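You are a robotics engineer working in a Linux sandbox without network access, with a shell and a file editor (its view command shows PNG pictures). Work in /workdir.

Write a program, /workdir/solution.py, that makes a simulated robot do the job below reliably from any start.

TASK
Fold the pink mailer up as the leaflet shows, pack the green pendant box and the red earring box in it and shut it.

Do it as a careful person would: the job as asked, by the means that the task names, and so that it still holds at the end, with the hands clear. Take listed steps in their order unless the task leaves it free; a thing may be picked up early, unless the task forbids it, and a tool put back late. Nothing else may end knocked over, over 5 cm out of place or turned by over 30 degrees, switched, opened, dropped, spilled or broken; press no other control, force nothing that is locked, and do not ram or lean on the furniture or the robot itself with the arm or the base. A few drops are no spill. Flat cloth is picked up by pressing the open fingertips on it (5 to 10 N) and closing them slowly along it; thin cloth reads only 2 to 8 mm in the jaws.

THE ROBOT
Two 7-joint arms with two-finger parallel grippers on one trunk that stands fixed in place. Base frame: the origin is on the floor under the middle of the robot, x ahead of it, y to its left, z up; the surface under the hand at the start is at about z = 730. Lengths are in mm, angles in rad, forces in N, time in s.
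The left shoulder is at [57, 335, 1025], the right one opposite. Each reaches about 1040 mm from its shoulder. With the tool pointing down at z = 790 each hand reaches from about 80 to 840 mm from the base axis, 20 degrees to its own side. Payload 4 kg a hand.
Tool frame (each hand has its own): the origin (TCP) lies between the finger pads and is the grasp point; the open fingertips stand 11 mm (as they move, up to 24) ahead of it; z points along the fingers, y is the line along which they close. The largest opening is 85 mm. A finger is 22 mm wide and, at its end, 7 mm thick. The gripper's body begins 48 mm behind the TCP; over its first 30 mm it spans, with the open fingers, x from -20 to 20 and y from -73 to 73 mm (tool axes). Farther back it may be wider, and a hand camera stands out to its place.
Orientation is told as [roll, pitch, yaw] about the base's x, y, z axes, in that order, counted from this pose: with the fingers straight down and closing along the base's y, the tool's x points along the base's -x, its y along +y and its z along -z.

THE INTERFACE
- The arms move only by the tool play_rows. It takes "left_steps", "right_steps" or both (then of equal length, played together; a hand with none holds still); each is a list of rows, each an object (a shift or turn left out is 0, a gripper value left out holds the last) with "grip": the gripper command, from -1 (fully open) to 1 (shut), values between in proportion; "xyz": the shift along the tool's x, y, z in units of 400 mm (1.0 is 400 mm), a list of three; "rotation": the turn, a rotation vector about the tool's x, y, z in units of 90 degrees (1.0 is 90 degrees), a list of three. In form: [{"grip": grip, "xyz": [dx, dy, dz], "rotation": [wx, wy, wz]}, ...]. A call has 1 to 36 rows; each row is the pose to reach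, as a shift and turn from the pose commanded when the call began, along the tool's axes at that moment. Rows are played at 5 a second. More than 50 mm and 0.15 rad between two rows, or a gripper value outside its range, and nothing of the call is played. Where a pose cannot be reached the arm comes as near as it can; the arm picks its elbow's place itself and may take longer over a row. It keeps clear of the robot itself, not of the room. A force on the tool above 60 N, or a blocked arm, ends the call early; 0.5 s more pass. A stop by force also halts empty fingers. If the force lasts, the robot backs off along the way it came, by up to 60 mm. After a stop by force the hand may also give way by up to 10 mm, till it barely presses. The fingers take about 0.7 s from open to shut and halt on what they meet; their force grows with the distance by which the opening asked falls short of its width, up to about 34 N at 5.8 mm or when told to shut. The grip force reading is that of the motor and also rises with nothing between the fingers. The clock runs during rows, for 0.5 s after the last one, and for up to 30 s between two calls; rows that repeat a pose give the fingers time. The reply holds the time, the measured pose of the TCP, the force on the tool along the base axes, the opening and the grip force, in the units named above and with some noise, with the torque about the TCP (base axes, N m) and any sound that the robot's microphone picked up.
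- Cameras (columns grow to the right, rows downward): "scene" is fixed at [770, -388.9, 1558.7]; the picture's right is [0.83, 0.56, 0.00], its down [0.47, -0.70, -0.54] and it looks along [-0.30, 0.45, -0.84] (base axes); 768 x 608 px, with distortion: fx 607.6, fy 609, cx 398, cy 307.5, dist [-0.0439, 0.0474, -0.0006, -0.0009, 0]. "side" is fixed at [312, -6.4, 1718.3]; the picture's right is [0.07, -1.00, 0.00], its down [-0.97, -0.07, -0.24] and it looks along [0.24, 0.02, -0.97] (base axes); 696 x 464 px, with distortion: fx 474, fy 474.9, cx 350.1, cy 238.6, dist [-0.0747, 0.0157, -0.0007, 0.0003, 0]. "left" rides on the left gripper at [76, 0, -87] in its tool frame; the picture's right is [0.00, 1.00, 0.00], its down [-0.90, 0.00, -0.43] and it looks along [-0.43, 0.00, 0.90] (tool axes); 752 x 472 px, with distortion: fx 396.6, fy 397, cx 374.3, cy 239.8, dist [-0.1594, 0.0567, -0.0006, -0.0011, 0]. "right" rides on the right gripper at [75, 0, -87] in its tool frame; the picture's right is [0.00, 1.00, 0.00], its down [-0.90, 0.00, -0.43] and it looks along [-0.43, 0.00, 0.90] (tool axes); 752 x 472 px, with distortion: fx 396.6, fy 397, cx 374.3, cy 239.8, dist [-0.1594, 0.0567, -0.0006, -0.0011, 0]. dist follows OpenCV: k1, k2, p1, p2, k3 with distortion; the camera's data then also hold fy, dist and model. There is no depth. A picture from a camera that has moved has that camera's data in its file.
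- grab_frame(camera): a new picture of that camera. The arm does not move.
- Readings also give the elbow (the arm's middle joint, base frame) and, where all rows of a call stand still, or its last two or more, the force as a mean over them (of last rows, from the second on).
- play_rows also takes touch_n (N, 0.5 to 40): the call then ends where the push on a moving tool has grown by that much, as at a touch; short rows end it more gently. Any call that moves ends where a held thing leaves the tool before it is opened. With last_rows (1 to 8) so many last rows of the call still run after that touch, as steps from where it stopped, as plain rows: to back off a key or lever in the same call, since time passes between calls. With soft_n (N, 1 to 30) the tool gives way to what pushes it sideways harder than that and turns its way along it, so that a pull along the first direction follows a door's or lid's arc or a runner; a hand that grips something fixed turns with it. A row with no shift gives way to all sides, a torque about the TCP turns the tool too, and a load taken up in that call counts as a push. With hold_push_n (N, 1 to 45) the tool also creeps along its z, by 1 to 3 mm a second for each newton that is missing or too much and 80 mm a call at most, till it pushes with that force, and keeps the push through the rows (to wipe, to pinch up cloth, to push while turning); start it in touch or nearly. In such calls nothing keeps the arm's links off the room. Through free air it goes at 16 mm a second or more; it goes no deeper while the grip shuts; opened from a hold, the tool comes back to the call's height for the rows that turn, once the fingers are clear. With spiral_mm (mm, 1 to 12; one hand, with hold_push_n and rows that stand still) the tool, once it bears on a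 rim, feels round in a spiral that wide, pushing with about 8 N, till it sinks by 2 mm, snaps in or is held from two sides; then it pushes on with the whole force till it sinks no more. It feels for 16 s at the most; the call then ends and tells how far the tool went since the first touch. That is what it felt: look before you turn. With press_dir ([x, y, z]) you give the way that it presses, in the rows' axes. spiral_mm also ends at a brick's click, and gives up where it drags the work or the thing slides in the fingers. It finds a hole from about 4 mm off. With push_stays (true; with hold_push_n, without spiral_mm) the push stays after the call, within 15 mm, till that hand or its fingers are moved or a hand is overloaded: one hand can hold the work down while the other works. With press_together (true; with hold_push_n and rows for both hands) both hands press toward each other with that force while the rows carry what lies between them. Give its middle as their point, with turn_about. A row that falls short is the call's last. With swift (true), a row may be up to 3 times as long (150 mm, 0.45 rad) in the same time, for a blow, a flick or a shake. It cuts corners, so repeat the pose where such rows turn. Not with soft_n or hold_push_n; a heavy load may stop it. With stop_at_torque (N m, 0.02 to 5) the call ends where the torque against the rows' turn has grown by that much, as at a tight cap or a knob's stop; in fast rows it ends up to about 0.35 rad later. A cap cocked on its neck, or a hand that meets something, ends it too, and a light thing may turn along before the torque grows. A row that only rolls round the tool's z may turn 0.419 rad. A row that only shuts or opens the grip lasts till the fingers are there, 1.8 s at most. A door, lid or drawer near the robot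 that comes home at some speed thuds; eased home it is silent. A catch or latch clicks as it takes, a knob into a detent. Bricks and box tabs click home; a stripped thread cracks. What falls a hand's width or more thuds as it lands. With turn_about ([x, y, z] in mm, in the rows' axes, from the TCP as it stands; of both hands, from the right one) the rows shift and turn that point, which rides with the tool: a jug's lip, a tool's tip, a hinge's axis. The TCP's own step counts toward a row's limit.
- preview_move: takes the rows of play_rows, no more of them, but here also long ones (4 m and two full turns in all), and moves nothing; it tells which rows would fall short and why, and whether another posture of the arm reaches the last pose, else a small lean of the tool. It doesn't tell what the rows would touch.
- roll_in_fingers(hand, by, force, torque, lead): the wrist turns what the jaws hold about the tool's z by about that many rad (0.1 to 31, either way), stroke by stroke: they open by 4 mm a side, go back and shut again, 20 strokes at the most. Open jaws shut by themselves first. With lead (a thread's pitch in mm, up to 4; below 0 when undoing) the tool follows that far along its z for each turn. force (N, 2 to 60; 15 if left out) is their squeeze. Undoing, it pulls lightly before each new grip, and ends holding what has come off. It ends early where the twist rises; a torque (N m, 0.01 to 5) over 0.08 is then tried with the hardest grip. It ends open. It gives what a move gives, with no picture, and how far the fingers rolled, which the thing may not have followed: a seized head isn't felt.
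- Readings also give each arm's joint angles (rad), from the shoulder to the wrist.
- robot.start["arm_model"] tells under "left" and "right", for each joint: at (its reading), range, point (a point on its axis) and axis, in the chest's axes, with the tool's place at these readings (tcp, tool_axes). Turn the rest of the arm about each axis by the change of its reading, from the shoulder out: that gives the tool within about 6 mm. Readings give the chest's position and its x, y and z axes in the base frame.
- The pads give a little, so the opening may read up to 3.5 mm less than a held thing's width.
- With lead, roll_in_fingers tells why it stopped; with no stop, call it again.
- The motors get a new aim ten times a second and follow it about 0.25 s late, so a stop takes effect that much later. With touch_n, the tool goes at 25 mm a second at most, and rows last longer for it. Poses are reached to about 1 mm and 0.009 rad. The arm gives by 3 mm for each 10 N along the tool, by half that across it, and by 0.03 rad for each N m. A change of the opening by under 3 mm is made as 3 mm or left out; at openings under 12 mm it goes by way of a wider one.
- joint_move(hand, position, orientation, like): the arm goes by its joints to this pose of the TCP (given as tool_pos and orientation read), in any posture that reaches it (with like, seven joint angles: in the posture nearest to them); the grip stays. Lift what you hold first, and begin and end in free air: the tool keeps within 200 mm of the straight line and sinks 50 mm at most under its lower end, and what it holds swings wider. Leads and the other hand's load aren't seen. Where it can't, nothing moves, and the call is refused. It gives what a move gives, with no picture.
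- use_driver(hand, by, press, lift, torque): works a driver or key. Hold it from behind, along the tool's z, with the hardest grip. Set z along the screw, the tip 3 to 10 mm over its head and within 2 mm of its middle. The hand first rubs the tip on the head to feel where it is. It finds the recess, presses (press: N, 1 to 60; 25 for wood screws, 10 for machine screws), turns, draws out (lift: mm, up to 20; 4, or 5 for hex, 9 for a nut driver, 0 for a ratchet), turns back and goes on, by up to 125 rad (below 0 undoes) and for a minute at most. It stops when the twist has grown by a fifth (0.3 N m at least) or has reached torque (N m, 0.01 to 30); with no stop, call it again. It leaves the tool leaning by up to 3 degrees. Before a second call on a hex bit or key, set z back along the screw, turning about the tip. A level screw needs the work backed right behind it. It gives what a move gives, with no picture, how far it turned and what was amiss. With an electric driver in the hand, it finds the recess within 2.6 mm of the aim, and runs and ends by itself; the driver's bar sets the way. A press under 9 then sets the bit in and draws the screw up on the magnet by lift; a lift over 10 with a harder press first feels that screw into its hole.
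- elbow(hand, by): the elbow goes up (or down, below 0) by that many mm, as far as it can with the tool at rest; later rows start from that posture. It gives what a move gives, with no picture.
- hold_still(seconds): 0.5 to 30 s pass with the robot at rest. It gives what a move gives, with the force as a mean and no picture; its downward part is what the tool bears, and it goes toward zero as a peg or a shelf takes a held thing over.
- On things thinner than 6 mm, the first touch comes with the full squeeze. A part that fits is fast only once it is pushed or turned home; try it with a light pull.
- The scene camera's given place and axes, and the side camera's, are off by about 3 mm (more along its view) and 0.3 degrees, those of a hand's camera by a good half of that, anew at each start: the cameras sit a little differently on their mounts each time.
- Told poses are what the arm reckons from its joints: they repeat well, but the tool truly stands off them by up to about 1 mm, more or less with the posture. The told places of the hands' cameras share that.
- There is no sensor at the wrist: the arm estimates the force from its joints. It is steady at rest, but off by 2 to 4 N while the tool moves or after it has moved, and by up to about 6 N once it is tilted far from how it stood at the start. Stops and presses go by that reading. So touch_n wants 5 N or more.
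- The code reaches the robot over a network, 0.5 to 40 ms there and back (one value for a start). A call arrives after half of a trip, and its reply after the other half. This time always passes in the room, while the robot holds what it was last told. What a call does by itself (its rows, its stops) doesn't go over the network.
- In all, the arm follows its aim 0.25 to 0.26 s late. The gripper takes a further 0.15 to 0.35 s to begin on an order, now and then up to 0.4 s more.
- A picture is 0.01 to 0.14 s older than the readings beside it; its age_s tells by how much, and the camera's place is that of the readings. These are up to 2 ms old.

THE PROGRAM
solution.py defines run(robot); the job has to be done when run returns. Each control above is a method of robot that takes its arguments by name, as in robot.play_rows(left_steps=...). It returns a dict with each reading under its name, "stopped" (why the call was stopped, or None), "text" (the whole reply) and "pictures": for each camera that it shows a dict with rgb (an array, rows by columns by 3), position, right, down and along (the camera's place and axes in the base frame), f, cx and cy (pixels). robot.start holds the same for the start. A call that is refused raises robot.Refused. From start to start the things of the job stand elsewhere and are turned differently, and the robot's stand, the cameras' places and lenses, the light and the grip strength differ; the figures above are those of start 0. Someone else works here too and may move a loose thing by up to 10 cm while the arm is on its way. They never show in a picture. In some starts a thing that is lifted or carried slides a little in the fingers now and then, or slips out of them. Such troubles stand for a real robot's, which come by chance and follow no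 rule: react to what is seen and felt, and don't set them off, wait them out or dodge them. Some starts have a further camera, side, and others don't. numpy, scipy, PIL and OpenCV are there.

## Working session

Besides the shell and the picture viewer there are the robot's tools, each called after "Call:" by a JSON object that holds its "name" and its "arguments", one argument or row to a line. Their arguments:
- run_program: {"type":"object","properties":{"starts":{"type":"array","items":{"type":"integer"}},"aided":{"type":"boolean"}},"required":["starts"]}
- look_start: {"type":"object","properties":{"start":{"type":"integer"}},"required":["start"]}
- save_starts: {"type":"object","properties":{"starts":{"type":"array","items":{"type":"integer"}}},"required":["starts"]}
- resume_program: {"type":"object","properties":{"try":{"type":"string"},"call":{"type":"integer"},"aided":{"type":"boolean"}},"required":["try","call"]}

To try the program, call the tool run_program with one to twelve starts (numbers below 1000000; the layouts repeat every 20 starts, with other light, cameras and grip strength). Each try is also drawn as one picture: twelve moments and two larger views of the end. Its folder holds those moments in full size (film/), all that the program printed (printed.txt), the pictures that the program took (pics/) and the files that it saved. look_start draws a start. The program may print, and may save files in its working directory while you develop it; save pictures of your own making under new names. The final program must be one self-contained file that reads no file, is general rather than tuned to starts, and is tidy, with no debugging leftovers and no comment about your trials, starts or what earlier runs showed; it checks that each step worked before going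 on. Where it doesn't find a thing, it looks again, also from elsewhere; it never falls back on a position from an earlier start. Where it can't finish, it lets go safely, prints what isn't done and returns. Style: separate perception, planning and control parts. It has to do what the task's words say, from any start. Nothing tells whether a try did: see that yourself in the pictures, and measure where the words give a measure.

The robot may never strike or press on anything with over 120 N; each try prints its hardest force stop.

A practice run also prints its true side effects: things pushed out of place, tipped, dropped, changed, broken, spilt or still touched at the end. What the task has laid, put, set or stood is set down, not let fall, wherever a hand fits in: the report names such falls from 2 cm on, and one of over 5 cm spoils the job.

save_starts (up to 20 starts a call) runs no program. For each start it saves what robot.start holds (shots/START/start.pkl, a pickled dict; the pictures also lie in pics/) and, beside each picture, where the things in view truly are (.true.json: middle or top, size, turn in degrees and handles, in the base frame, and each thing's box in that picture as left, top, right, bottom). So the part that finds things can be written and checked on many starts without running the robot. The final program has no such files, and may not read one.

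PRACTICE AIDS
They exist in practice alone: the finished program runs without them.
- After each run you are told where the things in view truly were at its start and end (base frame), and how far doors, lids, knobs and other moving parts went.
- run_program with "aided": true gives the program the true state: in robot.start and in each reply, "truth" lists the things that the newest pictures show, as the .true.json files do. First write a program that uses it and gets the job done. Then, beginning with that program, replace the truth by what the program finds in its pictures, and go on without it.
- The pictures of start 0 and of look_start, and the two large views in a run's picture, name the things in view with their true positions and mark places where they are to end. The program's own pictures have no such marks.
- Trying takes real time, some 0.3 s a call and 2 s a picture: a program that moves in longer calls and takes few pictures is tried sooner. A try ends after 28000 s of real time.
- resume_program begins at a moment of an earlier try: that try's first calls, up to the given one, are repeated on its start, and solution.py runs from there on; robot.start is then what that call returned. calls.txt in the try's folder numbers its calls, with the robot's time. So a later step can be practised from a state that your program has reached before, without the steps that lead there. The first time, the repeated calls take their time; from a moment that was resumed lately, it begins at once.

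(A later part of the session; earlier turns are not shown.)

```bash
cd /workdir/dev; cat dev_truth.py dev_job.py t2.py t4.py t5.py
```

```text
import pickle, time
SHORT={'front wall':'front','back wall':'back','lid':'lid','tuck flap':'flap'}
for _s in('left','right'):
    for _a,_b in(('front ear','front ear'),('back ear','back ear'),('outer wall','outer'),('wall top','top'),('inner wall','inner'),('lid wing','wing')): SHORT[f'{_s} {_a}']=f'{_s} {_b}'
class Spy:
    """wraps the robot, remembers the truth"""
    def __init__(s,robot):
        s.r=robot; s.start=robot.start; s.Refused=robot.Refused; s.truth={}; s.fresh={}; s.n=0; s.note(robot.start)
    def note(s,r):
        t=r.get('truth')
        if t:
            if isinstance(t,dict): t=t.get('things',[])
            s.fresh={x['name']:x for x in t}; s.truth.update(s.fresh)
        if 't' in r: s.t=r['t']
        return r
    def __getattr__(s,n):
        f=getattr(s.r,n)
        def g(**k):
            r=s.note(f(**k)); s.n+=1
            if n!='preview_move':
                ex=[l[:160] for l in r.get('text','').split('\n') if any(w in l for w in('sound','short','reach','click'))]
                if r.get('stopped') or ex: print(f'  #{s.n} {n}:',(r.get('stopped') or '')[:100],ex or '')
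            return r
        return g
    def angles(s,src=None): return {SHORT[n[12:]]:t['now'] for n,t in (src or s.truth).items() if n[12:] in SHORT and n.startswith('pink mailer')}
    def place(s,n='pink mailer'):
        t=s.truth[n]; return (*from_base(t['centre'])[:2],t['yaw']+90)
    def line(s):
        ab=lambda n:''.join(w[0] for w in n.split()).upper() if ' ' in n else n
        fr=s.angles(s.fresh); m=s.truth['pink mailer']
        return ' '.join(f"{ab(n)}={a:.0f}{'' if n in fr else '?'}" for n,a in sorted(s.angles().items()) if abs(a)>1.5)+' |%.0f %.0f %.0f'%s.place()+(f" tilt{m['tilt']}" if m['tilt'] else '')+('' if 'pink mailer' in s.fresh else '?')
    def pic(s,cam,name=None):
        p=s.grab_frame(camera=cam)['pictures'][cam]
        if name: cv2.imwrite(name+'.png',p['rgb'][...,::-1]); pickle.dump((p,s.truth),open(name+'.pkl','wb'))
        return p
def put(place,pose):
    R=spin(place[2]); return pose.but(tip=R@pose.tip+vec(place[0],place[1],0),twist=pose.twist+place[2],lean=R[:2,:2]@pose.lean)
class DevJob(Job):
    frames=[]; quiet=()
    def __init__(s,robot):
        s.spy=Spy(robot); Job.__init__(s,Hands(s.spy),None); s.rep=type(robot).__name__=='Replica'
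    def look(s,cam='side'):
        s.spy.pic(cam); s.place=s.spy.place()
    def show(s,n):
        if s.rep: s.frames.append((n,s.spy.r.snap()))
        if s.quiet and n not in s.quiet: return
        R=spin(-s.place[2]); F=lambda h:'%.0f,%.0f,%.0f'%tuple(R@s.hands.force(h)); P=lambda h:'%.0f,%.0f,%.0f'%tuple(R@(s.hands.measured(h).tip-vec(*s.place[:2],0)))
        if s.rep:
            print(n,s.changes(),' '.join(w for w in s.spy.r.report().replace(' ear','E').replace('right ','r').replace('left ','l').split(' ') if not(w[1:6]=='.pad>' and 30<float(w.split(':')[1])<47))); return
        print(f"{n} #{s.spy.n} t{s.spy.t:.0f} L[{P(LEFT)}|{F(LEFT)}] R[{P(RIGHT)}|{F(RIGHT)}]",s.changes())
    def changes(s):
        A=s.spy.angles(); prev=getattr(s,'prev',{}); ab=lambda n:''.join(w[0] for w in n.split()).upper() if ' ' in n else n
        ch={n:a for n,a in sorted(A.items()) if abs(a-prev.get(n,0))>1.2}; s.prev={**prev,**ch}
        return ' '.join(f'{ab(n)}={a:.0f}' for n,a in ch.items())+' |'+s.spy.line().split('|')[1]+' w%.0f,%.0f'%(s.hands.opening(LEFT),s.hands.opening(RIGHT))
def run(robot):
    j=DevJob(robot); j.look(); j.raise_front_wall(); j.look(); j.slide_to((-127,400,0)); j.spy.pic('scene'); j.raise_back_wall(); j.look(); j.show('looked'); j.overbend_walls(); j.look(); j.show('end')
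def run(robot):
    j=DevJob(robot); j.look()
    j.follow(LEFT,[face_at(-1,45,130,80,side_lean=-12,lean=25),face_at(-1,45,190,200,side_lean=-12),Pose((-190,170,200),-180),Pose((-215,0,130),-180)])
    j.fold_ears(RIGHT); j.look(); j.fold_ears(LEFT); j.look(); j.fold_side(LEFT,False); print(j.hands.reading['left_width'])
    j.spy.pic('scene','a'); j.spy.pic('left','b')
def run(robot):
    j=DevJob(robot); h=j.hands; j.look(); j.spy.pic('left'); j.spy.pic('scene'); j.look(); j.show('start')
    M=lambda way:[p.mirrored(-1) for p in way]
    face=lambda x,z:Pose((x+11,0,z),-90)
    first,second=(M(w) for w in side_lifting_ways())
    j.lift_edge(LEFT,first,second[:5],vec(1,0,0)); j.show('lifted')
    for q in((180,18),(160,12),(152,9),(146,9),(140,9),(134,9),(126,9),(116,9)):
        j.follow(LEFT,M([face(*q)]),pace=5); j.show(q)
    h.wait(3)
    j.follow(LEFT,M([face(116,16),face(175,16),face(175,0)]),pace=12); j.show('free')
    arc=lambda a,r=63:face(83+r*cos(a),max(0,66*sin(a)-4))
    j.follow(LEFT,M([face(148,0)]),pace=5); j.show('met')
    j.follow(LEFT,M([arc(a) for a in(10,20,30,40)]),pace=4); j.show('40')
    j.follow(LEFT,M([face(115,42),face(82,45)]),pace=6); h.wait(3); j.show('90')
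    j.follow(LEFT,M([face(115,42),face(150,45),face(190,90)]),pace=12); j.show('free')
    roll=M([straddle(a,b) for a,b in(((120,105),(163,55)),((92,86),(135,40)),((66,80),(108,34)),((48,68),(90,32)),((42,54),(87,30)),((46,42),(87,29)),((55,34),(86,28)),((64,30),(86,28)))])
    j.follow(LEFT,[roll[0].shifted(x=-30,z=10),roll[0]],pace=20); j.show('ready')
    for p in roll[1:]: j.follow(LEFT,[p],pace=8); j.show('roll')
    P=lambda z,w,sq=False:Pose((-80,-4,z),0,(-3,-3),w,sq)
    j.follow(LEFT,[P(28,9,True)]*8); j.show('squeezed')
    j.follow(LEFT,[P(28,50)]*5); j.show('open')
```

```bash
cd /workdir/dev; cat replica.py sim.py s2.py; ls /workdir /workdir/runs /workdir/view | head -100; ls /tmp/*.pkl
```

```text
"""My own rough MuJoCo model of the blank and two floating hands (bench frame), with the robot's API, for trying paths."""
import numpy as np, mujoco, pickle, cv2
from scipy.spatial.transform import Rotation as Rot
import model as Md, geo
TB=np.array([[0.,-1,0],[1,0,0],[0,0,1]]); ZT=np.array([0,0,730.])
LEN=dict(front=160,back=160,lid=143,flap=133,ear=60,outer=110,top=102,inner=102,wing=96)
LONG={'front':'front wall','back':'back wall','lid':'lid','flap':'tuck flap','outer':'outer wall','top':'wall top','inner':'inner wall','wing':'lid wing','ear':'ear'}
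def f(a): return ' '.join(f'{x:.6f}' for x in np.ravel(a))
def quat(R): return Rot.from_matrix(R).as_quat()[[3,0,1,2]]
def mat(q): return Rot.from_quat(np.array(q)[[1,2,3,0]]).as_matrix()
class Refused(Exception): pass
class Replica:
    Refused=Refused
    def __init__(s,place,K=2.8e-5,mu=.37,boxes=(),rev=-10,start=18):
        meshes='';s.K=K
        def geom(n,poly,tag=''):
            nonlocal meshes
            v=[(x,y,z) for x,y in poly for z in(0,2.6)]; meshes+=f'<mesh name="{n}{tag}" vertex="{f(np.array(v)/1e3)}"/>'
            return f'<geom name="{n}{tag}" type="mesh" mesh="{n}{tag}" density="190" contype="1" conaffinity="7"/>'
        def rect(n,x0,x1,y0,y1,tag): return f'<geom name="{n}{tag}" type="box" pos="{f(np.array([(x0+x1)/2,(y0+y1)/2,1.3])/1e3)}" size="{f(np.abs([x1-x0,y1-y0,2.6])/2e3)}" density="190" contype="1" conaffinity="7"/>'
        def body(n):
            par,piv,ax,poly=Md.PANELS[n]; k=n.split()[-1]; sg=-1 if n.startswith('left') else 1
            if par is None:
                g='<freejoint name="floor"/>'+rect(n,-74.5,74.5,-54,54,'')
                for sg in(1,-1):
                    g+=rect(n,sg*79,sg*83,-54,54,f'#{sg}')
                    for a,b in((-54,-39),(-17,17),(39,54)): g+=rect(n,sg*74.5,sg*79,a,b,f'#{sg}{a}')
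            else:
                g=f'<joint name="{n}" type="hinge" pos="{f(np.array([*piv,1.3])/1e3)}" axis="{ax[0]} {ax[1]} 0" range="{rev} 179" stiffness="{K*LEN[k]*57.3}" damping="{K*LEN[k]*57.3*.05}" armature="1.5e-4"/>'
                if k=='inner':
                    poly=[(x if abs(x)<200 else sg*217,y) for x,y in poly]; g+=rect(n,sg*217,sg*219,20,36,'#a')+rect(n,sg*217,sg*219,-20,-36,'#b')
                if k=='outer': poly=[(x if abs(x)>84 else sg*84.4,y) for x,y in poly]
                if k in('front','back'): poly=[(x,y if abs(y)!=54 else np.sign(y)*55.4) for x,y in poly]
                g+=geom(n,poly)
            return f'<body name="{n}">{g}'+''.join(body(c) for c,v in Md.PANELS.items() if v[0]==n)+'</body>'
        B=body('floor'); s.hb=Md.hand_boxes(85); half=(len([b for b in s.hb if b[3] in('pad','fing','knuck','foll','coup','drv')]))//2
        eq=''
        for h in('left','right'):
            gs=['','','']
            for i,(c,R,hh,nm) in enumerate(s.hb):
                gs[(1+i//half) if nm in('pad','fing') else 0]+=f'<geom name="{h[0].upper()}.{nm}#{i}" type="box" size="{f(hh/1e3)}" pos="{f(c/1e3)}" quat="{f(quat(R if np.linalg.det(R)>0 else R*[1,-1,1]))}" mass="0" contype="2" conaffinity="4"/>'
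            ine=lambda m,I:f'<inertial pos="0 0 0" mass="{m}" diaginertia="{I} {I} {I}"/>'
            B+=f'<body name="{h}" gravcomp="1">'+ine(1,.01)+''.join(f'<joint name="{h}{i}" type="slide" axis="{f(np.eye(3)[i])}" stiffness="{1800}" damping="110" frictionloss="1"/>' for i in range(3))+f'<joint name="{h}r" type="ball" stiffness="33" damping="1.2"/>'+gs[0]
            for j,sg in((1,1),(2,-1)): B+=f'<body name="{h}f{j}" gravcomp="1">'+ine(.2,1e-3)+f'<joint name="{h}f{j}" type="slide" axis="0 {sg} 0" range="-0.0425 0" damping="100"/>{gs[j]}</body>'
            B+='</body>'; eq+=f'<joint joint1="{h}f1" joint2="{h}f2" solref="0.004 1" solimp="0.99 0.999 0.001"/>'
        s.boxes=boxes
        for n,sz,p in boxes: B+=f'<body name="{n}" pos="{p[0]/1e3} {p[1]/1e3} {sz[2]/2e3}" euler="0 0 {p[2]}"><freejoint/><geom name="{n}" type="box" size="{f(np.array(sz)/2e3)}" mass=".03" contype="1" conaffinity="7"/></body>'
        xml=f'''<mujoco><option timestep="0.002" integrator="implicitfast" cone="elliptic" impratio="100"><flag multiccd="enable"/></option>
        <default><geom friction="{mu} .005 .0001" solref="0.004 1" solimp="0.97 0.995 0.0005"/><joint solreflimit="0.005 1"/></default><asset>{meshes}</asset>
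        <worldbody><geom name="table" type="plane" size="2 2 .1" contype="4" conaffinity="3"/>{B}</worldbody><equality>{eq}</equality></mujoco>'''
        s.m=m=mujoco.MjModel.from_xml_string(xml); s.d=d=mujoco.MjData(m); s.half=half
        m.geom_sameframe[:]=0; m.dof_armature[:3]=.2; m.dof_armature[3:6]=6e-4; mujoco.mj_setConst(m,d)
            if m.body(b).name.startswith(('left','right')) and ' ' not in m.body(b).name: m.body_bvhadr[b]=-1
        m.opt.disableflags|=mujoco.mjtDisableBit.mjDSBL_MIDPHASE
        d.qpos[:7]=[place[0]/1e3,place[1]/1e3,0,*quat(Md.turn((0,0,1),place[2]))]
        s.names=[n for n in Md.PANELS if n!='floor']; s.qa=np.array([m.joint(n).qposadr[0] for n in s.names]); s.rest=np.zeros(len(s.names)); s.peak=s.rest.copy()
        s.cmd={};s.w={};s.wc={};s.extra={};s.arm={};s.touch={};s.frames=[];s.warn={};s.startno=start
        for h,p in(('left',(-284,559,254)),('right',(200,505,264))):
            s.cmd[h]=(np.array(p,float),np.array([[0.,-1,0],[-1,0,0],[0,0,-1]])); s.w[h]=s.wc[h]=85.; s.extra[h]=np.zeros(3); s.arm[h]=geo.Arm(h,start); s.aim(h,*s.cmd[h]); a=m.joint(h+'0').qposadr[0]; d.qpos[a:a+7]=m.qpos_spring[a:a+7]
        s.step(.3,{}); s.start=s.read()
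    def save(s,fn): pickle.dump((s.d.qpos.copy(),s.m.qpos_spring.copy(),s.rest,s.peak,s.cmd,s.w,s.wc,s.extra,{h:a.q for h,a in s.arm.items()}),open(fn,'wb'))
    def load(s,fn):
        q,qs,s.rest,s.peak,s.cmd,s.w,s.wc,s.extra,aq=pickle.load(open(fn,'rb')); s.d.qpos[:]=q; s.m.qpos_spring[:]=qs
        for h in aq: s.arm[h].q=aq[h]
        s.step(.1,{}); s.start=s.read()
    def aim(s,h,p,R):
        a=s.m.joint(h+'0').qposadr[0]; s.m.qpos_spring[a:a+3]=(p+s.extra[h])/1e3; s.m.qpos_spring[a+3:a+7]=quat(R)
    def pose(s,h):
        a=s.m.joint(h+'0').qposadr[0]; return s.d.qpos[a:a+3]*1e3,mat(s.d.qpos[a+3:a+7])
    def width(s,h): return float(np.clip(85+2e3*s.d.joint(h+'f1').qpos[0],0,85))
    def force(s,h):
        a=s.m.joint(h+'0').qposadr[0]; return (s.d.qpos[a:a+3]-s.m.qpos_spring[a:a+3])*1800
    def step(s,T,goal,push=None):
        m,d=s.m,s.d; n=max(1,int(round(T/.01))); st={h:(*s.cmd[h],Rot.from_matrix(s.cmd[h][1].T@goal[h][1]).as_rotvec()) for h in goal}
        for i in range(1,n+1):
            for h in('left','right'):
                if h in goal: p,R,rv=st[h]; s.cmd[h]=(p+(goal[h][0]-p)*i/n,R@Rot.from_rotvec(rv*i/n).as_matrix())
                if push and h in goal:
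                    u=s.cmd[h][1]@push[1]; s.extra[h]=s.extra[h]+u*np.clip((push[0]+s.force(h)@u)*2,-60,60)*.01
                if h in goal or i==1: s.aim(h,*s.cmd[h])
                w=s.width(h); s.wc[h]+=np.clip(s.w[h]-s.wc[h],-1.2,1.2); tgt=s.wc[h]-(6 if s.w[h]==0 and s.wc[h]<1 else 0)
                for j in'12': d.qfrc_applied[m.joint(h+'f'+j).dofadr[0]]=np.clip((tgt-w)*5.9,-34,34)
                if abs(w-getattr(s,'lw'+h,-9))>.3:
                    setattr(s,'lw'+h,w); g0=m.geom(f'{h[0].upper()}.pad#0').id
                    for k,(c,R,hh,nm) in enumerate(Md.hand_boxes(w)[:2*s.half]):
                        g=m.geom(f'{h[0].upper()}.{nm}#{k}').id
                        if nm in('pad','fing'): m.geom_pos[g][2]=c[2]/1e3
                        else: m.geom_pos[g]=c/1e3; m.geom_quat[g]=quat(R if np.linalg.det(R)>0 else R*[1,-1,1]); m.geom_size[g]=hh/1e3; m.geom_rbound[g]=np.linalg.norm(hh)/1e3
            th=np.degrees(d.qpos[s.qa]); up=np.maximum(.623*th-4.2-s.rest,0); dn=np.maximum(s.rest-th-np.maximum(9,.33*(s.peak-th)),0)
            s.rest=s.rest+(up-dn)*.01; s.peak=np.maximum(s.peak,s.rest); m.qpos_spring[s.qa]=np.radians(s.rest)
            mujoco.mj_step(m,d,5)
            if i%5==0:
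                acc={}; F=np.zeros(6)
                for k in range(d.ncon):
                    c=d.contact[k]; a,b=sorted(m.geom(g).name.split('#')[0] for g in c.geom)
                    if b=='table' and a[1]!='.': continue
                    mujoco.mj_contactForce(m,d,k,F); acc[a+'>'+b]=acc.get(a+'>'+b,0)+F[0]
                for k,v in acc.items():
                    if v>.15: s.touch[k]=max(s.touch.get(k,0),v)
    def angles(s): return dict(zip(s.names,np.degrees(s.d.qpos[s.qa])))
    def snap(s):
        p=s.d.qpos[:3]*1e3; R=mat(s.d.qpos[3:7]); Rz=Md.turn((0,0,1),Rot.from_matrix(R).as_euler('ZYX',degrees=True)[0])
        return s.angles(),[(R.T@(s.pose(h)[0]-p),R.T@s.pose(h)[1],s.width(h)) for h in('left','right')]
    def read(s,stopped=None):
        r={'t':s.d.time,'stopped':stopped,'text':'','pictures':{}}
        for h in('left','right'):
            p,R=s.pose(h); r[h+'_tool_pos']=TB.T@(p+ZT); r[h+'_orientation']=Rot.from_matrix(TB.T@R@geo.R0).as_euler('xyz'); r[h+'_width']=s.width(h); r[h+'_ft_force']=TB.T@s.force(h)
        R=mat(s.d.qpos[3:7]); T=[dict(name='pink mailer',centre=TB.T@(s.d.qpos[:3]*1e3+ZT),yaw=Rot.from_matrix(R).as_euler('ZYX',degrees=True)[0]-90,tilt=round(np.degrees(np.arccos(min(1,R[2,2])))))]
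        for n,a in s.angles().items(): w=n.split(); T.append(dict(name='pink mailer '+' '.join(w[:-1]+[LONG[w[-1]]]),now=a))
        for n,sz,p in s.boxes: b=s.d.body(n); R=b.xmat.reshape(3,3); T.append(dict(name=n,centre=TB.T@(b.xpos*1e3+ZT),yaw=np.degrees(np.arctan2(R[1,0],R[0,0]))-90,size=sz,tilt=round(np.degrees(np.arccos(min(1,R[2,2]))))))
        r['truth']=T; return r
    def note(s,k,v,low=True):
        if k not in s.warn or (v<s.warn[k])==low: s.warn[k]=round(float(v),2)
    def check(s,moved):
        for h in moved:
            p,R=s.cmd[h]; a=s.arm[h]; e,mg=a.ik(TB.T@(p+ZT),TB.T@R)
            if e>1: s.note(h[0]+' ik',e,False)
            if mg.min()<.06: s.note(f'{h[0]} j{mg.argmin()+1}',mg.min())
            dist=np.linalg.norm(a.P[5]-a.P[1])
            if dist>712: s.note(h[0]+' stretch',dist,False)
        W=[geo.world_pts((*s.cmd[h],s.width(h)))[0][::5] for h in('left','right')]
        if np.linalg.norm(s.cmd['left'][0]-s.cmd['right'][0])<330:
            g=geo.cKDTree(W[0]).query(W[1],distance_upper_bound=40)[0].min()
            if g<40: s.note('hands',g)
        for h,P in zip('lr',W):
            g=np.hypot(np.maximum(P[:,1]-130,0),np.maximum(np.abs(P[:,2]-158)-8,0)).min()
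            if g<25: s.note(h+' plate',g)
    def play_rows(s,left_steps=None,right_steps=None,hold_push_n=None,press_dir=(0,0,1),push_stays=False,touch_n=None,**kw):
        S={h:v for h,v in(('left',left_steps),('right',right_steps)) if v}; c0={}
        for h in S:
            if np.abs(s.extra[h]).max()>0: s.cmd[h]=(s.cmd[h][0]+s.extra[h],s.cmd[h][1]); s.extra[h]=np.zeros(3)
            c0[h]=s.cmd[h]
        F0={h:s.force(h) for h in S}
        for i in range(len(list(S.values())[0])):
            goal={}
            for h,v in S.items():
                p,R=c0[h]; goal[h]=(p+R@np.array(v[i]['xyz'])*400,R@Rot.from_rotvec(np.array(v[i]['rotation'])*np.pi/2).as_matrix()); s.w[h]=(1-v[i]['grip'])*42.5
                dp=np.linalg.norm(goal[h][0]-s.cmd[h][0]); da=Rot.from_matrix(goal[h][1].T@s.cmd[h][1]).magnitude()
                if dp>50*(3 if kw.get('swift') else 1) or da>(.45 if kw.get('swift') else .15): raise Refused(f'row {dp} {da}')
            if touch_n:
                h=list(S)[0]; n=int(np.ceil(dp/.5))+1; a,Ra=s.cmd[h]
                for k in range(1,n+1):
                    s.step(.02,{h:(a+(goal[h][0]-a)*k/n,goal[h][1])})
                    if np.linalg.norm(s.force(h)-F0[h])>touch_n: s.step(.5,{}); s.cmd[h]=(s.pose(h)[0].copy(),s.cmd[h][1]); s.step(.2,{}); return s.read('touch')
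            else: s.step(.2,goal,(hold_push_n,np.array(press_dir)) if hold_push_n else None)
            s.check(S)
            if max(np.linalg.norm(s.force(h)) for h in S)>60: return s.read('force')
        s.step(.5,{}); return s.read()
    def hold_still(s,seconds): s.step(seconds,{}); return s.read()
    def grab_frame(s,camera): r=s.read(); r['pictures']={camera:{}}; return r
    def report(s):
        t=' '.join(f'{k}:{v:.1f}' for k,v in s.touch.items())+(f'  !!{s.warn}' if s.warn else ''); s.touch={}; s.warn={}; return t
def film(frames,fn,view=(90,0),cols=5,size=300,scale=.75,centre=(0,40,110)):
    ims=[]
    for name,(ang,hands) in frames:
        im=geo.render(ang,hands,views=(view,),size=size,scale=scale,centre=np.array(centre)); cv2.putText(im,str(name),(4,14),0,.5,(0,0,200),1); ims.append(im)
    while len(ims)%cols: ims.append(ims[0]*0+255)
    cv2.imwrite(fn,np.vstack([np.hstack(ims[i:i+cols]) for i in range(0,len(ims),cols)]))
import sys,time,numpy as np; sys.path.insert(0,'/workdir/dev')
import replica as RP
def load(*extra):
    G={}; exec(compile(''.join(open('/workdir/dev/'+f).read() for f in('a_head.py','b_pose.py','c_plan.py','d_ctl.py','e_steps.py','dev_truth.py','dev_job.py')+extra),'sol','exec'),G); return G
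from sim import *
G=load('t4.py')
r=RP.Replica((-125,426,6)); r.load('/tmp/a3.pkl'); G['DevJob'].quiet=('held','ear','squeezed'); G['Spy'].pic=lambda s,*a:s.grab_frame(camera='side'); G['run'](r)
/workdir:
__pycache__
dev
pics
runs
shots
solution.py
start0
view

/workdir/runs:
002_start18
003_start18
004_start18
005_start18
006_start18
007_start18
008_start18
009_start18
010_start18
011_start18
012_start18
013_start18
014_start18
015_start18
016_start18
017_start18
018_start18
019_start18
020_start18
021_start18
022_start18
023_start18
024_start18

/workdir/view:
a.png
all_scene_a.png
all_scene_b.png
b.png
f.png
leaf.png
/tmp/a1.pkl
/tmp/a2.pkl
/tmp/a3.pkl
/tmp/a4.pkl
/tmp/a5.pkl
```

```bash
cd /workdir; ls runs/023_start18 runs/023_start18/film runs/023_start18/pics; cat runs/023_start18/printed.txt; cat runs/021_start18/printed.txt
```

```text
runs/023_start18:
calls.txt
film
film.png
pics
printed.txt
solution.py

runs/023_start18/film:
00_117s.png
01_129s.png
02_147s.png
03_158s.png
04_169s.png
05_181s.png
06_211s.png
07_222s.png
08_231s.png
09_244s.png
10_272s.png
11_272s.png

runs/023_start18/pics:
123_side.json
123_side.png
124_left.json
124_left.png
125_scene.json
125_scene.png
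126_side.json
126_side.png
free [-225.9   -0.9   44.8] [ 1.6  1.  -1. ] [ 0.37  0.37 -0.1 ] [8.9, 0.6, 39.2] []
free [-243.4   -0.8    3.7] [1.2 2.3 1.2] [ 0.26  0.4  -0.18] [8.9, 0.6, 39.2] []
(205, 10) [-2.168e+02  1.000e-01  9.700e+00] [1.6 1.  0.2] [ 0.18  0.21 -0.07] [8.9, 0.6, 39.2] []
(190, 12) [-2.015e+02 -2.000e-01  1.180e+01] [ 1.1  0.8 -0.7] [ 0.19  0.18 -0.1 ] [9.8, 2.5, 48.1] []
(170, 12) [-1.818e+02  1.000e-01  1.190e+01] [1.4 2.7 2.2] [ 0.41  0.43 -0.01] [7.5, 6.0, 66.2] []
(160, 12) [-171.3   -0.2   12. ] [1.  1.8 3.3] [ 0.27  0.23 -0.07] [6.3, 7.8, 75.2] []
(140, 12) [-164.7   -0.6   13. ] [-21.3   1.1   5.6] [0.67 0.02 0.01] [7.0, 11.6, 77.4] []
(120, 16) [-131.2   -0.4   15.8] [-0.1  3.   2.3] [ 0.16  0.43 -0.07] [-0.0, 92.5, 72.0] []
(100, 22) [-110.8    0.3   21.8] [0.3 2.6 1.5] [ 0.01  0.3  -0.08] [3.5, 92.7, 72.6] []
(88, 24) [-99.1   0.4  23.3] [1.5 0.9 0.6] [ 0.26  0.35 -0.15] [5.8, 93.4, 72.9] []
held [-99.2   0.1  23. ] [0.7 2.2 1.1] [ 0.31  0.37 -0.13] [5.8, 93.6, 73.1] []
free [-226.6   -0.3   11. ] [ 0.8  1.4 -1.1] [ 0.11  0.21 -0.07] [6.1, 54.6, 41.9] []
held #6 t134 L[-46,-9,5|2,1,28] R[143,-79,26|1,-1,2] back=80 front=84 LFE=-4 RFE=-4 |-127 401 0
over #9 t145 L[-46,-9,5|1,1,28] R[58,-30,14|0,2,2] front=77 RFE=149 |-127 401 0
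ear #10 t147 L[-46,-9,5|1,1,28] R[147,-30,26|1,-2,3] RFE=86 |-127 401 0
over #13 t158 L[-46,-9,5|1,1,28] R[58,30,14|2,-1,3] back=75 RBE=144 |-127 401 0
ear #14 t160 L[-46,-9,5|1,1,29] R[147,29,26|-1,-0,2] RBE=83 |-127 401 0
held #21 t176 L[-142,-79,27|1,3,-2] R[46,-8,5|3,-2,30]  |-128 401 0
over #24 t186 L[-58,-32,15|2,1,-1] R[46,-8,5|3,-2,30] front=78 LFE=148 |-128 401 0
ear #25 t188 L[-146,-31,27|1,0,-2] R[46,-8,5|3,-2,30] front=77 LFE=86 |-128 401 0
over #28 t200 L[-57,30,14|1,3,-1] R[46,-7,5|3,-2,30] LBE=146 |-128 401 0
ear #29 t203 L[-147,29,26|2,3,-1] R[46,-7,5|3,-2,30] back=74 LBE=86 |-128 401 0
held #36 t215 L[-236,-1,41|2,1,0] R[46,-8,4|1,-1,40]  |-128 401 0
ajar #40 t222 L[-237,-0,0|2,1,1] R[46,-8,4|1,-1,41] LI=6 |-128 401 0
lifted #41 t226 L[-210,0,33|-3,0,2] R[46,-8,4|1,-1,40] LI=34 LT=13 |-127 401 0
push #42 t229 L[-132,0,74|-1,1,0] R[46,-8,4|1,-1,41] LI=83 LO=30 LT=12 |-127 401 0
set #43 t231 L[-242,0,105|2,2,1] R[46,-8,4|1,-1,40] LI=39 |-127 401 0
roll #45 t239 L[-73,-3,64|-2,3,5] R[46,-8,4|1,-1,41] LI=70 LO=78 LT=8 |-127 401 0
roll #46 t240 L[-63,-4,53|1,2,0] R[46,-8,4|1,-1,41] LBE=88 LFE=88 LI=85 LO=85 LT=11 |-127 401 0
roll #47 t241 L[-63,-4,43|-0,2,-1] R[46,-8,4|1,-1,40] LBE=89 LFE=89 LI=102 LO=89 |-127 401 0
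roll #48 t242 L[-66,-4,37|4,1,-1] R[46,-8,4|1,-1,40] LI=119 LO=88 LT=10 |-127 401 0
  #49 play_rows: stopped in row 1 (left hand): the held thing left the tool; the commanded pose is now the measured o 
roll #50 t245 L[-70,-3,31|4,-0,2] R[46,-8,5|2,-2,3] LBE=90 LFE=90 LI=127 LO=90 LT=18 |-129 401 0
roll #51 t246 L[-74,-3,30|3,0,7] R[46,-8,5|0,-1,2] back=75 LI=125 LT=28 |-130 401 0
squeezed #52 t248 L[-80,-3,30|2,2,7] R[46,-8,5|-0,-0,3] LI=124 LT=38 |-133 401 0
19.5
```

View /workdir/runs/023_start18/film.png

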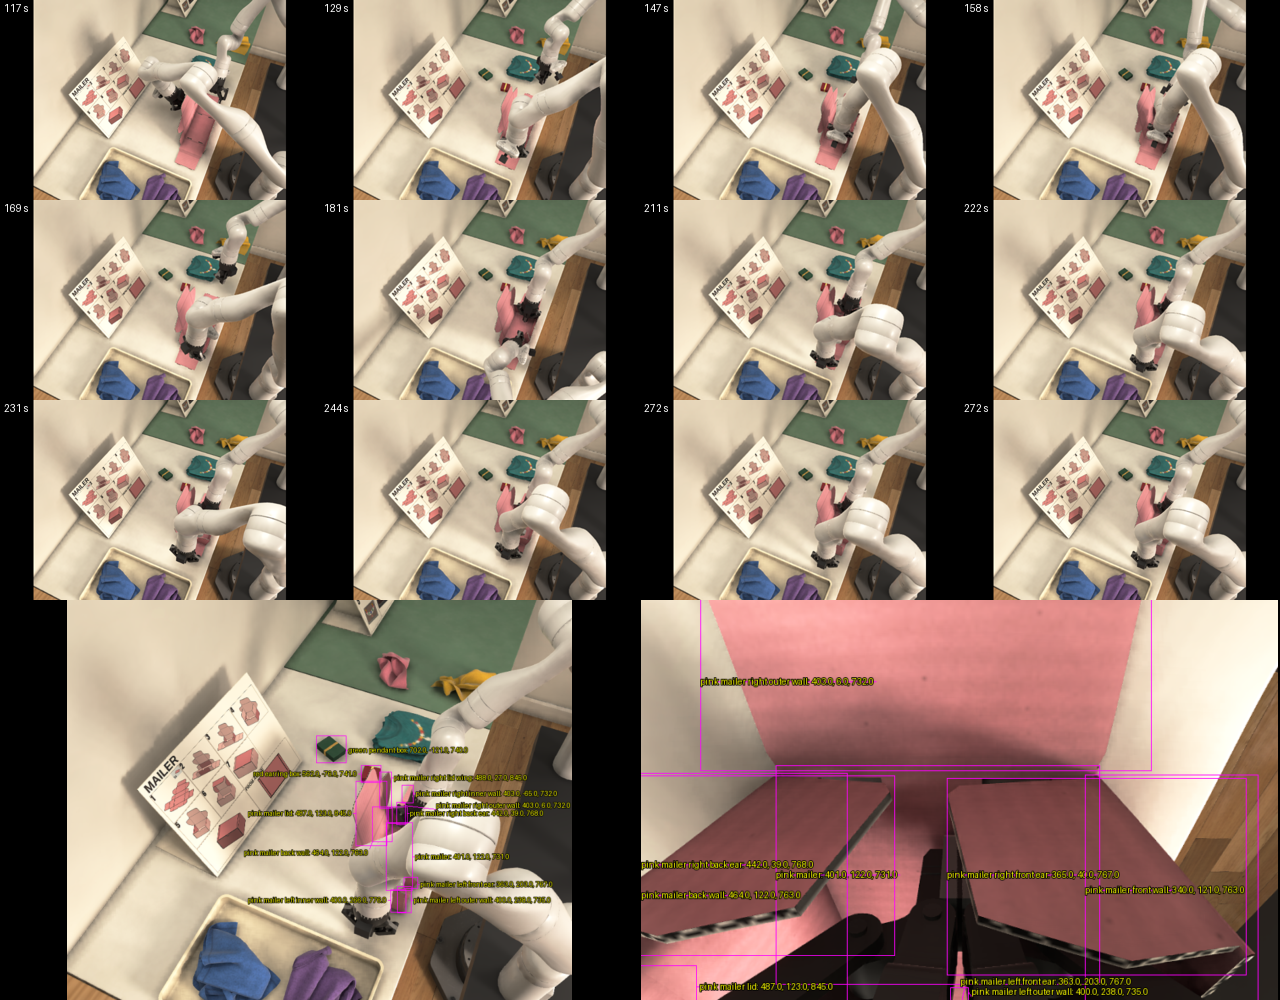

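View /workdir/view/leaf.png

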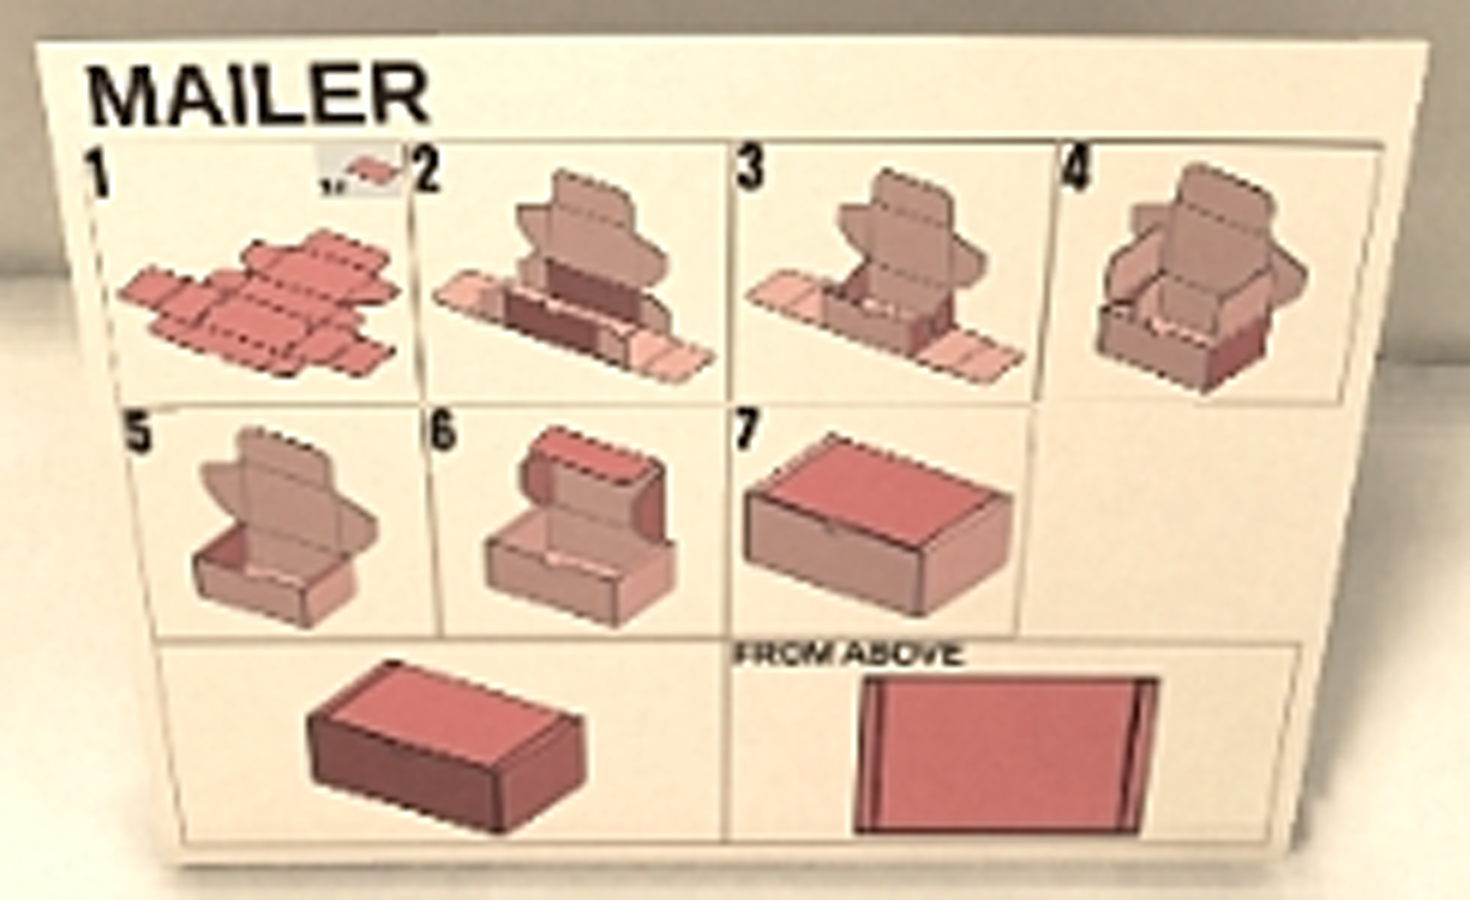

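```bash
cd /workdir; cat dev/model.py; cat runs/022_start18/printed.txt; cat runs/024_start18/printed.txt; cat runs/023_start18/calls.txt | tail -55 | cut -c1-100
```

```text
import numpy as np
from scipy.spatial.transform import Rotation as Rot
def V(*a): return np.array(a,float)
def unit(v): return np.asarray(v,float)/np.linalg.norm(v)
def turn(axis,deg): return Rot.from_rotvec(unit(axis)*np.radians(deg)).as_matrix()
X_,Y_,Z_=np.eye(3)
MID=1.3
def sym(half): return half+[(-x,y) for x,y in reversed(half) if x]
def build_panels():
    P={'floor':(None,None,None,sym([(83,-54),(83,54)])),
       'front':('floor',(0,-54),(-1,0),sym([(0,-108),(7,-111),(10,-118),(80,-118),(80,-54)])),
       'back':('floor',(0,54),(1,0),sym([(80,54),(80,119)])),
       'lid':('back',(0,119),(1,0),sym([(71.5,119),(71.5,223.6)])),
       'flap':('lid',(0,223.6),(1,0),sym([(66.5,223.6),(66.5,261),(64,271),(57,278),(47,280.5)]))}
    side={'front ear':('front',80,[(80,-57),(80,-116),(105,-115),(128,-101),(128,-61),(124,-57)]),
          'back ear':('back',80,[(80,57),(124,57),(128,61),(128,102),(105,116),(80,117)]),
          'outer':('floor',83,[(83,-55),(148.2,-55),(148.2,55),(83,55)]),
          'top':('outer',148.2,[(148.2,-51),(155,-51),(155,51),(148.2,51)]),
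          'inner':('top',155,[(155,-51),(217.5,-48),(217.5,48),(155,51)]),
          'wing':('lid',71.5,[(71.5,121.5),(84,123),(95,128),(105,136),(115,147),(126.5,165),(126.5,196),(71.5,217)])}
    for s,sn in((1,'right'),(-1,'left')):
        for n,(par,x,poly) in side.items():
            poly=[(s*a,b) for a,b in poly][::s]
            P[f'{sn} {n}']=(par if par in P else f'{sn} {par}',(s*x,0),(0,-s),poly)
    return P
PANELS=build_panels()
def frames(ang):
    T={}
    for n,(par,piv,ax,poly) in PANELS.items():
        if par is None: T[n]=(np.eye(3),np.zeros(3)); continue
        R=turn(V(*ax,0),ang.get(n,0.)); p=V(*piv,MID); Rp,tp=T[par]
        T[n]=(Rp@R,Rp@(p-R@p)+tp)
    return T
def on(ang,n,x,y,z=MID):
    R,t=frames(ang)[n]; return R@V(x,y,z)+t
def tip_reach(w): return 24-56.9+np.sqrt(57.15**2-(w/2-5.7)**2)
def hand_boxes(w):
    """list of (centre, R, half) in the tool frame"""
    t=tip_reach(w); out=[]; I=np.eye(3)
    def box(x0,x1,y0,y1,z0,z1,name): out.append((V((x0+x1)/2,(y0+y1)/2,(z0+z1)/2),I,np.abs(V(x1-x0,y1-y0,z1-z0))/2,name))
    def link(a,b,r,hx,name):
        a=V(0,*a);b=V(0,*b);d=unit(b-a); out.append(((a+b)/2,np.column_stack([X_,np.cross(d,X_),d]),V(hx,r,np.linalg.norm(b-a)/2+r*.8),name))
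    for s in(1,-1):
        h=w/2
        box(-11,11,s*h,s*(h+6.8),t-37.5,t,'pad'); box(-7.5,7.5,s*(h+6.5),s*(h+13),t-45,t-6,'fing')
        A=(s*(h+7),t-46); Bq=(s*(h+24),t-51.5); C=(s*(56+9*np.sqrt(w/85)),-67-25*w/85)
        link(A,(s*12.7,-83),6.5,19.5,'knuck'); link(A,Bq,6,13,'foll'); link(Bq,C,6,13.5,'coup'); link(C,(s*31,-90),6,9,'drv')
    box(-15,15,-20,20,-75,-49,'palm'); box(-16,16,-41,41,-100,-72,'palm')
    for a in(0,30,60):
        out.append((V(0,0,-215),turn(Z_,a),V(32,32,118),'body'))
    box(-58,-30,-18,18,-125,-82,'block')
    out.append((V(82,0,-100),turn(Y_,-25.5),V(15,16,15),'cam')); out.append((V(55,0,-115),turn(Y_,-25.5),V(22,6,5),'cam'))
    box(36,78,-45,45,-182,-132,'vis')
    return out
start #4 t250 L[-76,-3,29|1,1,8] R[44,-1,40|-1,0,0] back=76 front=78 LBE=90 LFE=90 LI=123 LO=90 LT=40 RBE=83 RFE=86 |-133 401 0 tilt1 w20,0
waited #5 t258 L[-76,-3,29|-1,1,7] R[44,-1,40|-1,0,-0] back=78 LT=48 |-131 401 0 tilt3 w14,0
over #6 t260 L[-76,-3,29|0,2,4] R[80,-0,75|-0,-0,2] front=79 LT=50 |-129 401 0 tilt3 w14,50
pressed #7 t262 L[-75,-3,29|2,2,4] R[79,-1,62|-0,-3,15] LT=54 RFE=93 |-129 401 0 w10,51
eased #8 t263 L[-79,-5,29|4,3,2] R[79,2,60|-0,0,10] front=82 LI=119 LT=45 RBE=81 RFE=90 |-130 401 0 w30,51
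again #9 t265 L[-80,-5,28|-1,-1,1] R[79,1,59|1,0,9] back=79 LI=123 LT=56 RBE=76 RFE=85 |-133 400 0 w10,51
waited #10 t269 L[-80,-5,28|-1,-1,1] R[80,1,59|1,-0,8] LT=58 |-133 401 0 w10,51
down #11 t271 L[-80,-5,27|-5,-6,37] R[80,1,59|1,0,7] LI=120 LT=59 |-133 401 0 w10,51
open #12 t272 L[-78,-4,29|3,1,2] R[80,2,58|1,0,7] front=83 LI=108 LO=89 LT=46 |-133 401 0 w41,51
open #13 t274 L[-79,-5,28|2,1,3] R[80,2,58|1,0,7] back=81 LI=98 LO=87 LT=43 |-133 401 0 w71,51
start #4 t215 L[-236,-1,41|2,1,0] R[46,-8,5|1,-1,40] back=74 front=77 LFE=86 RBE=83 RFE=86 |-128 401 0 w0,0
ajar #8 t224 L[-235,-1,0|1,1,-0] R[46,-8,5|1,-1,41] LI=6 |-128 401 0 w0,0
lifted #9 t227 L[-220,-1,26|-15,0,7] R[46,-8,5|2,-1,41] LI=21 LT=8 |-127 401 0 w0,0
(180, 18) #10 t228 L[-212,1,25|-36,2,18] R[53,-8,4|13,-3,45] LI=30 LT=0 |-119 402 0 w0,0
  #11 play_rows: stopped in row 3 (right hand): the force on the tool passed its limit at 60 N (the readings are from 
(160, 12) #11 t229 L[-209,1,23|1,-0,-2] R[56,-8,5|0,-2,4] LBE=85 LI=11 |-102 402 0 w0,0
(152, 9) #12 t232 L[-163,-0,9|2,0,-0] R[56,-8,5|0,-1,4] LI=8 |-102 402 0 w0,0
(146, 9) #13 t233 L[-158,0,9|1,0,-1] R[56,-8,5|0,-1,4]  |-102 402 0 w0,0
(140, 9) #14 t234 L[-152,0,9|2,0,0] R[56,-8,5|0,-1,4]  |-102 402 0 w0,0
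(134, 9) #15 t235 L[-145,0,9|1,1,-1] R[56,-8,5|0,-1,4]  |-102 402 0 w0,0
(126, 9) #16 t236 L[-137,1,9|1,0,1] R[56,-8,5|0,-1,4]  |-102 402 0 w0,0
(116, 9) #17 t236 L[-128,-0,9|1,1,-1] R[56,-8,5|0,-1,4]  |-102 402 0 w0,0
free #19 t242 L[-186,0,3|2,0,8] R[56,-8,5|0,-1,4] LI=3 LT=-4 |-102 402 0 w0,0
met #20 t244 L[-162,0,3|-2,1,8] R[56,-8,5|1,-1,5]  |-100 402 1 w0,0
40 #21 t247 L[-143,-0,39|2,0,1] R[56,-8,5|1,-1,4] LI=7 LT=-2 |-100 402 1 w0,0
90 #23 t253 L[-93,0,45|1,-0,1] R[56,-8,5|1,-1,4]  |-100 402 1 w0,0
free #24 t256 L[-202,0,90|1,-1,-2] R[56,-8,5|1,-1,4]  |-100 402 1 w0,0
ready #25 t259 L[-142,-4,80|2,4,-2] R[56,-8,5|1,-1,4]  |-100 402 1 w66,0
roll #26 t261 L[-114,-4,64|1,2,-0] R[56,-8,5|0,-1,4]  |-100 403 1 w63,0
roll #27 t262 L[-88,-5,57|2,2,-2] R[56,-8,5|0,-1,4]  |-100 403 1 w63,0
roll #28 t263 L[-69,-4,51|1,2,-0] R[56,-8,5|0,-1,4]  |-100 403 1 w56,0
roll #29 t265 L[-65,-4,42|1,3,-2] R[56,-8,5|0,-1,4]  |-100 403 1 w52,0
roll #30 t266 L[-67,-4,36|2,1,1] R[56,-8,5|0,-1,4]  |-100 403 1 w44,0
roll #31 t267 L[-71,-4,32|3,0,2] R[56,-8,5|1,-1,4] LFE=78 |-100 403 1 w32,0
roll #32 t268 L[-75,-5,29|2,1,1] R[56,-8,5|1,-1,4] LFE=71 |-100 403 1 w22,0
squeezed #33 t271 L[-80,-3,29|2,2,1] R[56,-8,5|0,-1,4] LFE=60 |-100 402 1 w0,0
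open #34 t272 L[-81,-5,29|1,2,0] R[56,-8,5|0,-1,4] LBE=96 LFE=76 |-100 400 3 w50,0
66 169.0 s play_rows
67 172.7 s play_rows
68 173.6 s play_rows
69 174.7 s play_rows
70 175.6 s play_rows
71 176.4 s play_rows
72 180.9 s play_rows
73 186.4 s hold_still
74 188.5 s play_rows
75 189.8 s play_rows
76 194.9 s play_rows
77 200.4 s hold_still
78 202.7 s play_rows
79 203.8 s play_rows
80 203.8 s grab_frame
81 210.5 s play_rows
82 211.5 s play_rows
83 212.8 s play_rows
84 213.7 s play_rows
85 214.6 s play_rows
86 215.9 s play_rows
87 220.1 s play_rows
88 221.0 s play_rows
89 222.1 s play_rows
90 225.8 s play_rows
91 228.9 s play_rows
92 230.8 s play_rows
93 230.8 s grab_frame
94 230.9 s grab_frame
95 230.9 s grab_frame
96 230.9 s grab_frame
97 231.9 s play_rows
98 233.4 s hold_still
99 235.3 s play_rows
100 236.8 s hold_still
101 238.3 s play_rows
102 239.8 s hold_still
103 241.0 s play_rows
104 242.5 s hold_still
105 243.8 s play_rows
106 245.3 s hold_still
107 246.4 s play_rows
108 247.9 s hold_still
109 249.2 s play_rows
110 250.7 s hold_still
111 252.0 s play_rows
112 253.5 s hold_still
113 254.9 s play_rows
114 256.4 s hold_still
115 258.2 s play_rows
116 259.8 s hold_still
117 266.3 s hold_still
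118 267.8 s hold_still
119 270.9 s play_rows
120 272.4 s hold_still
```

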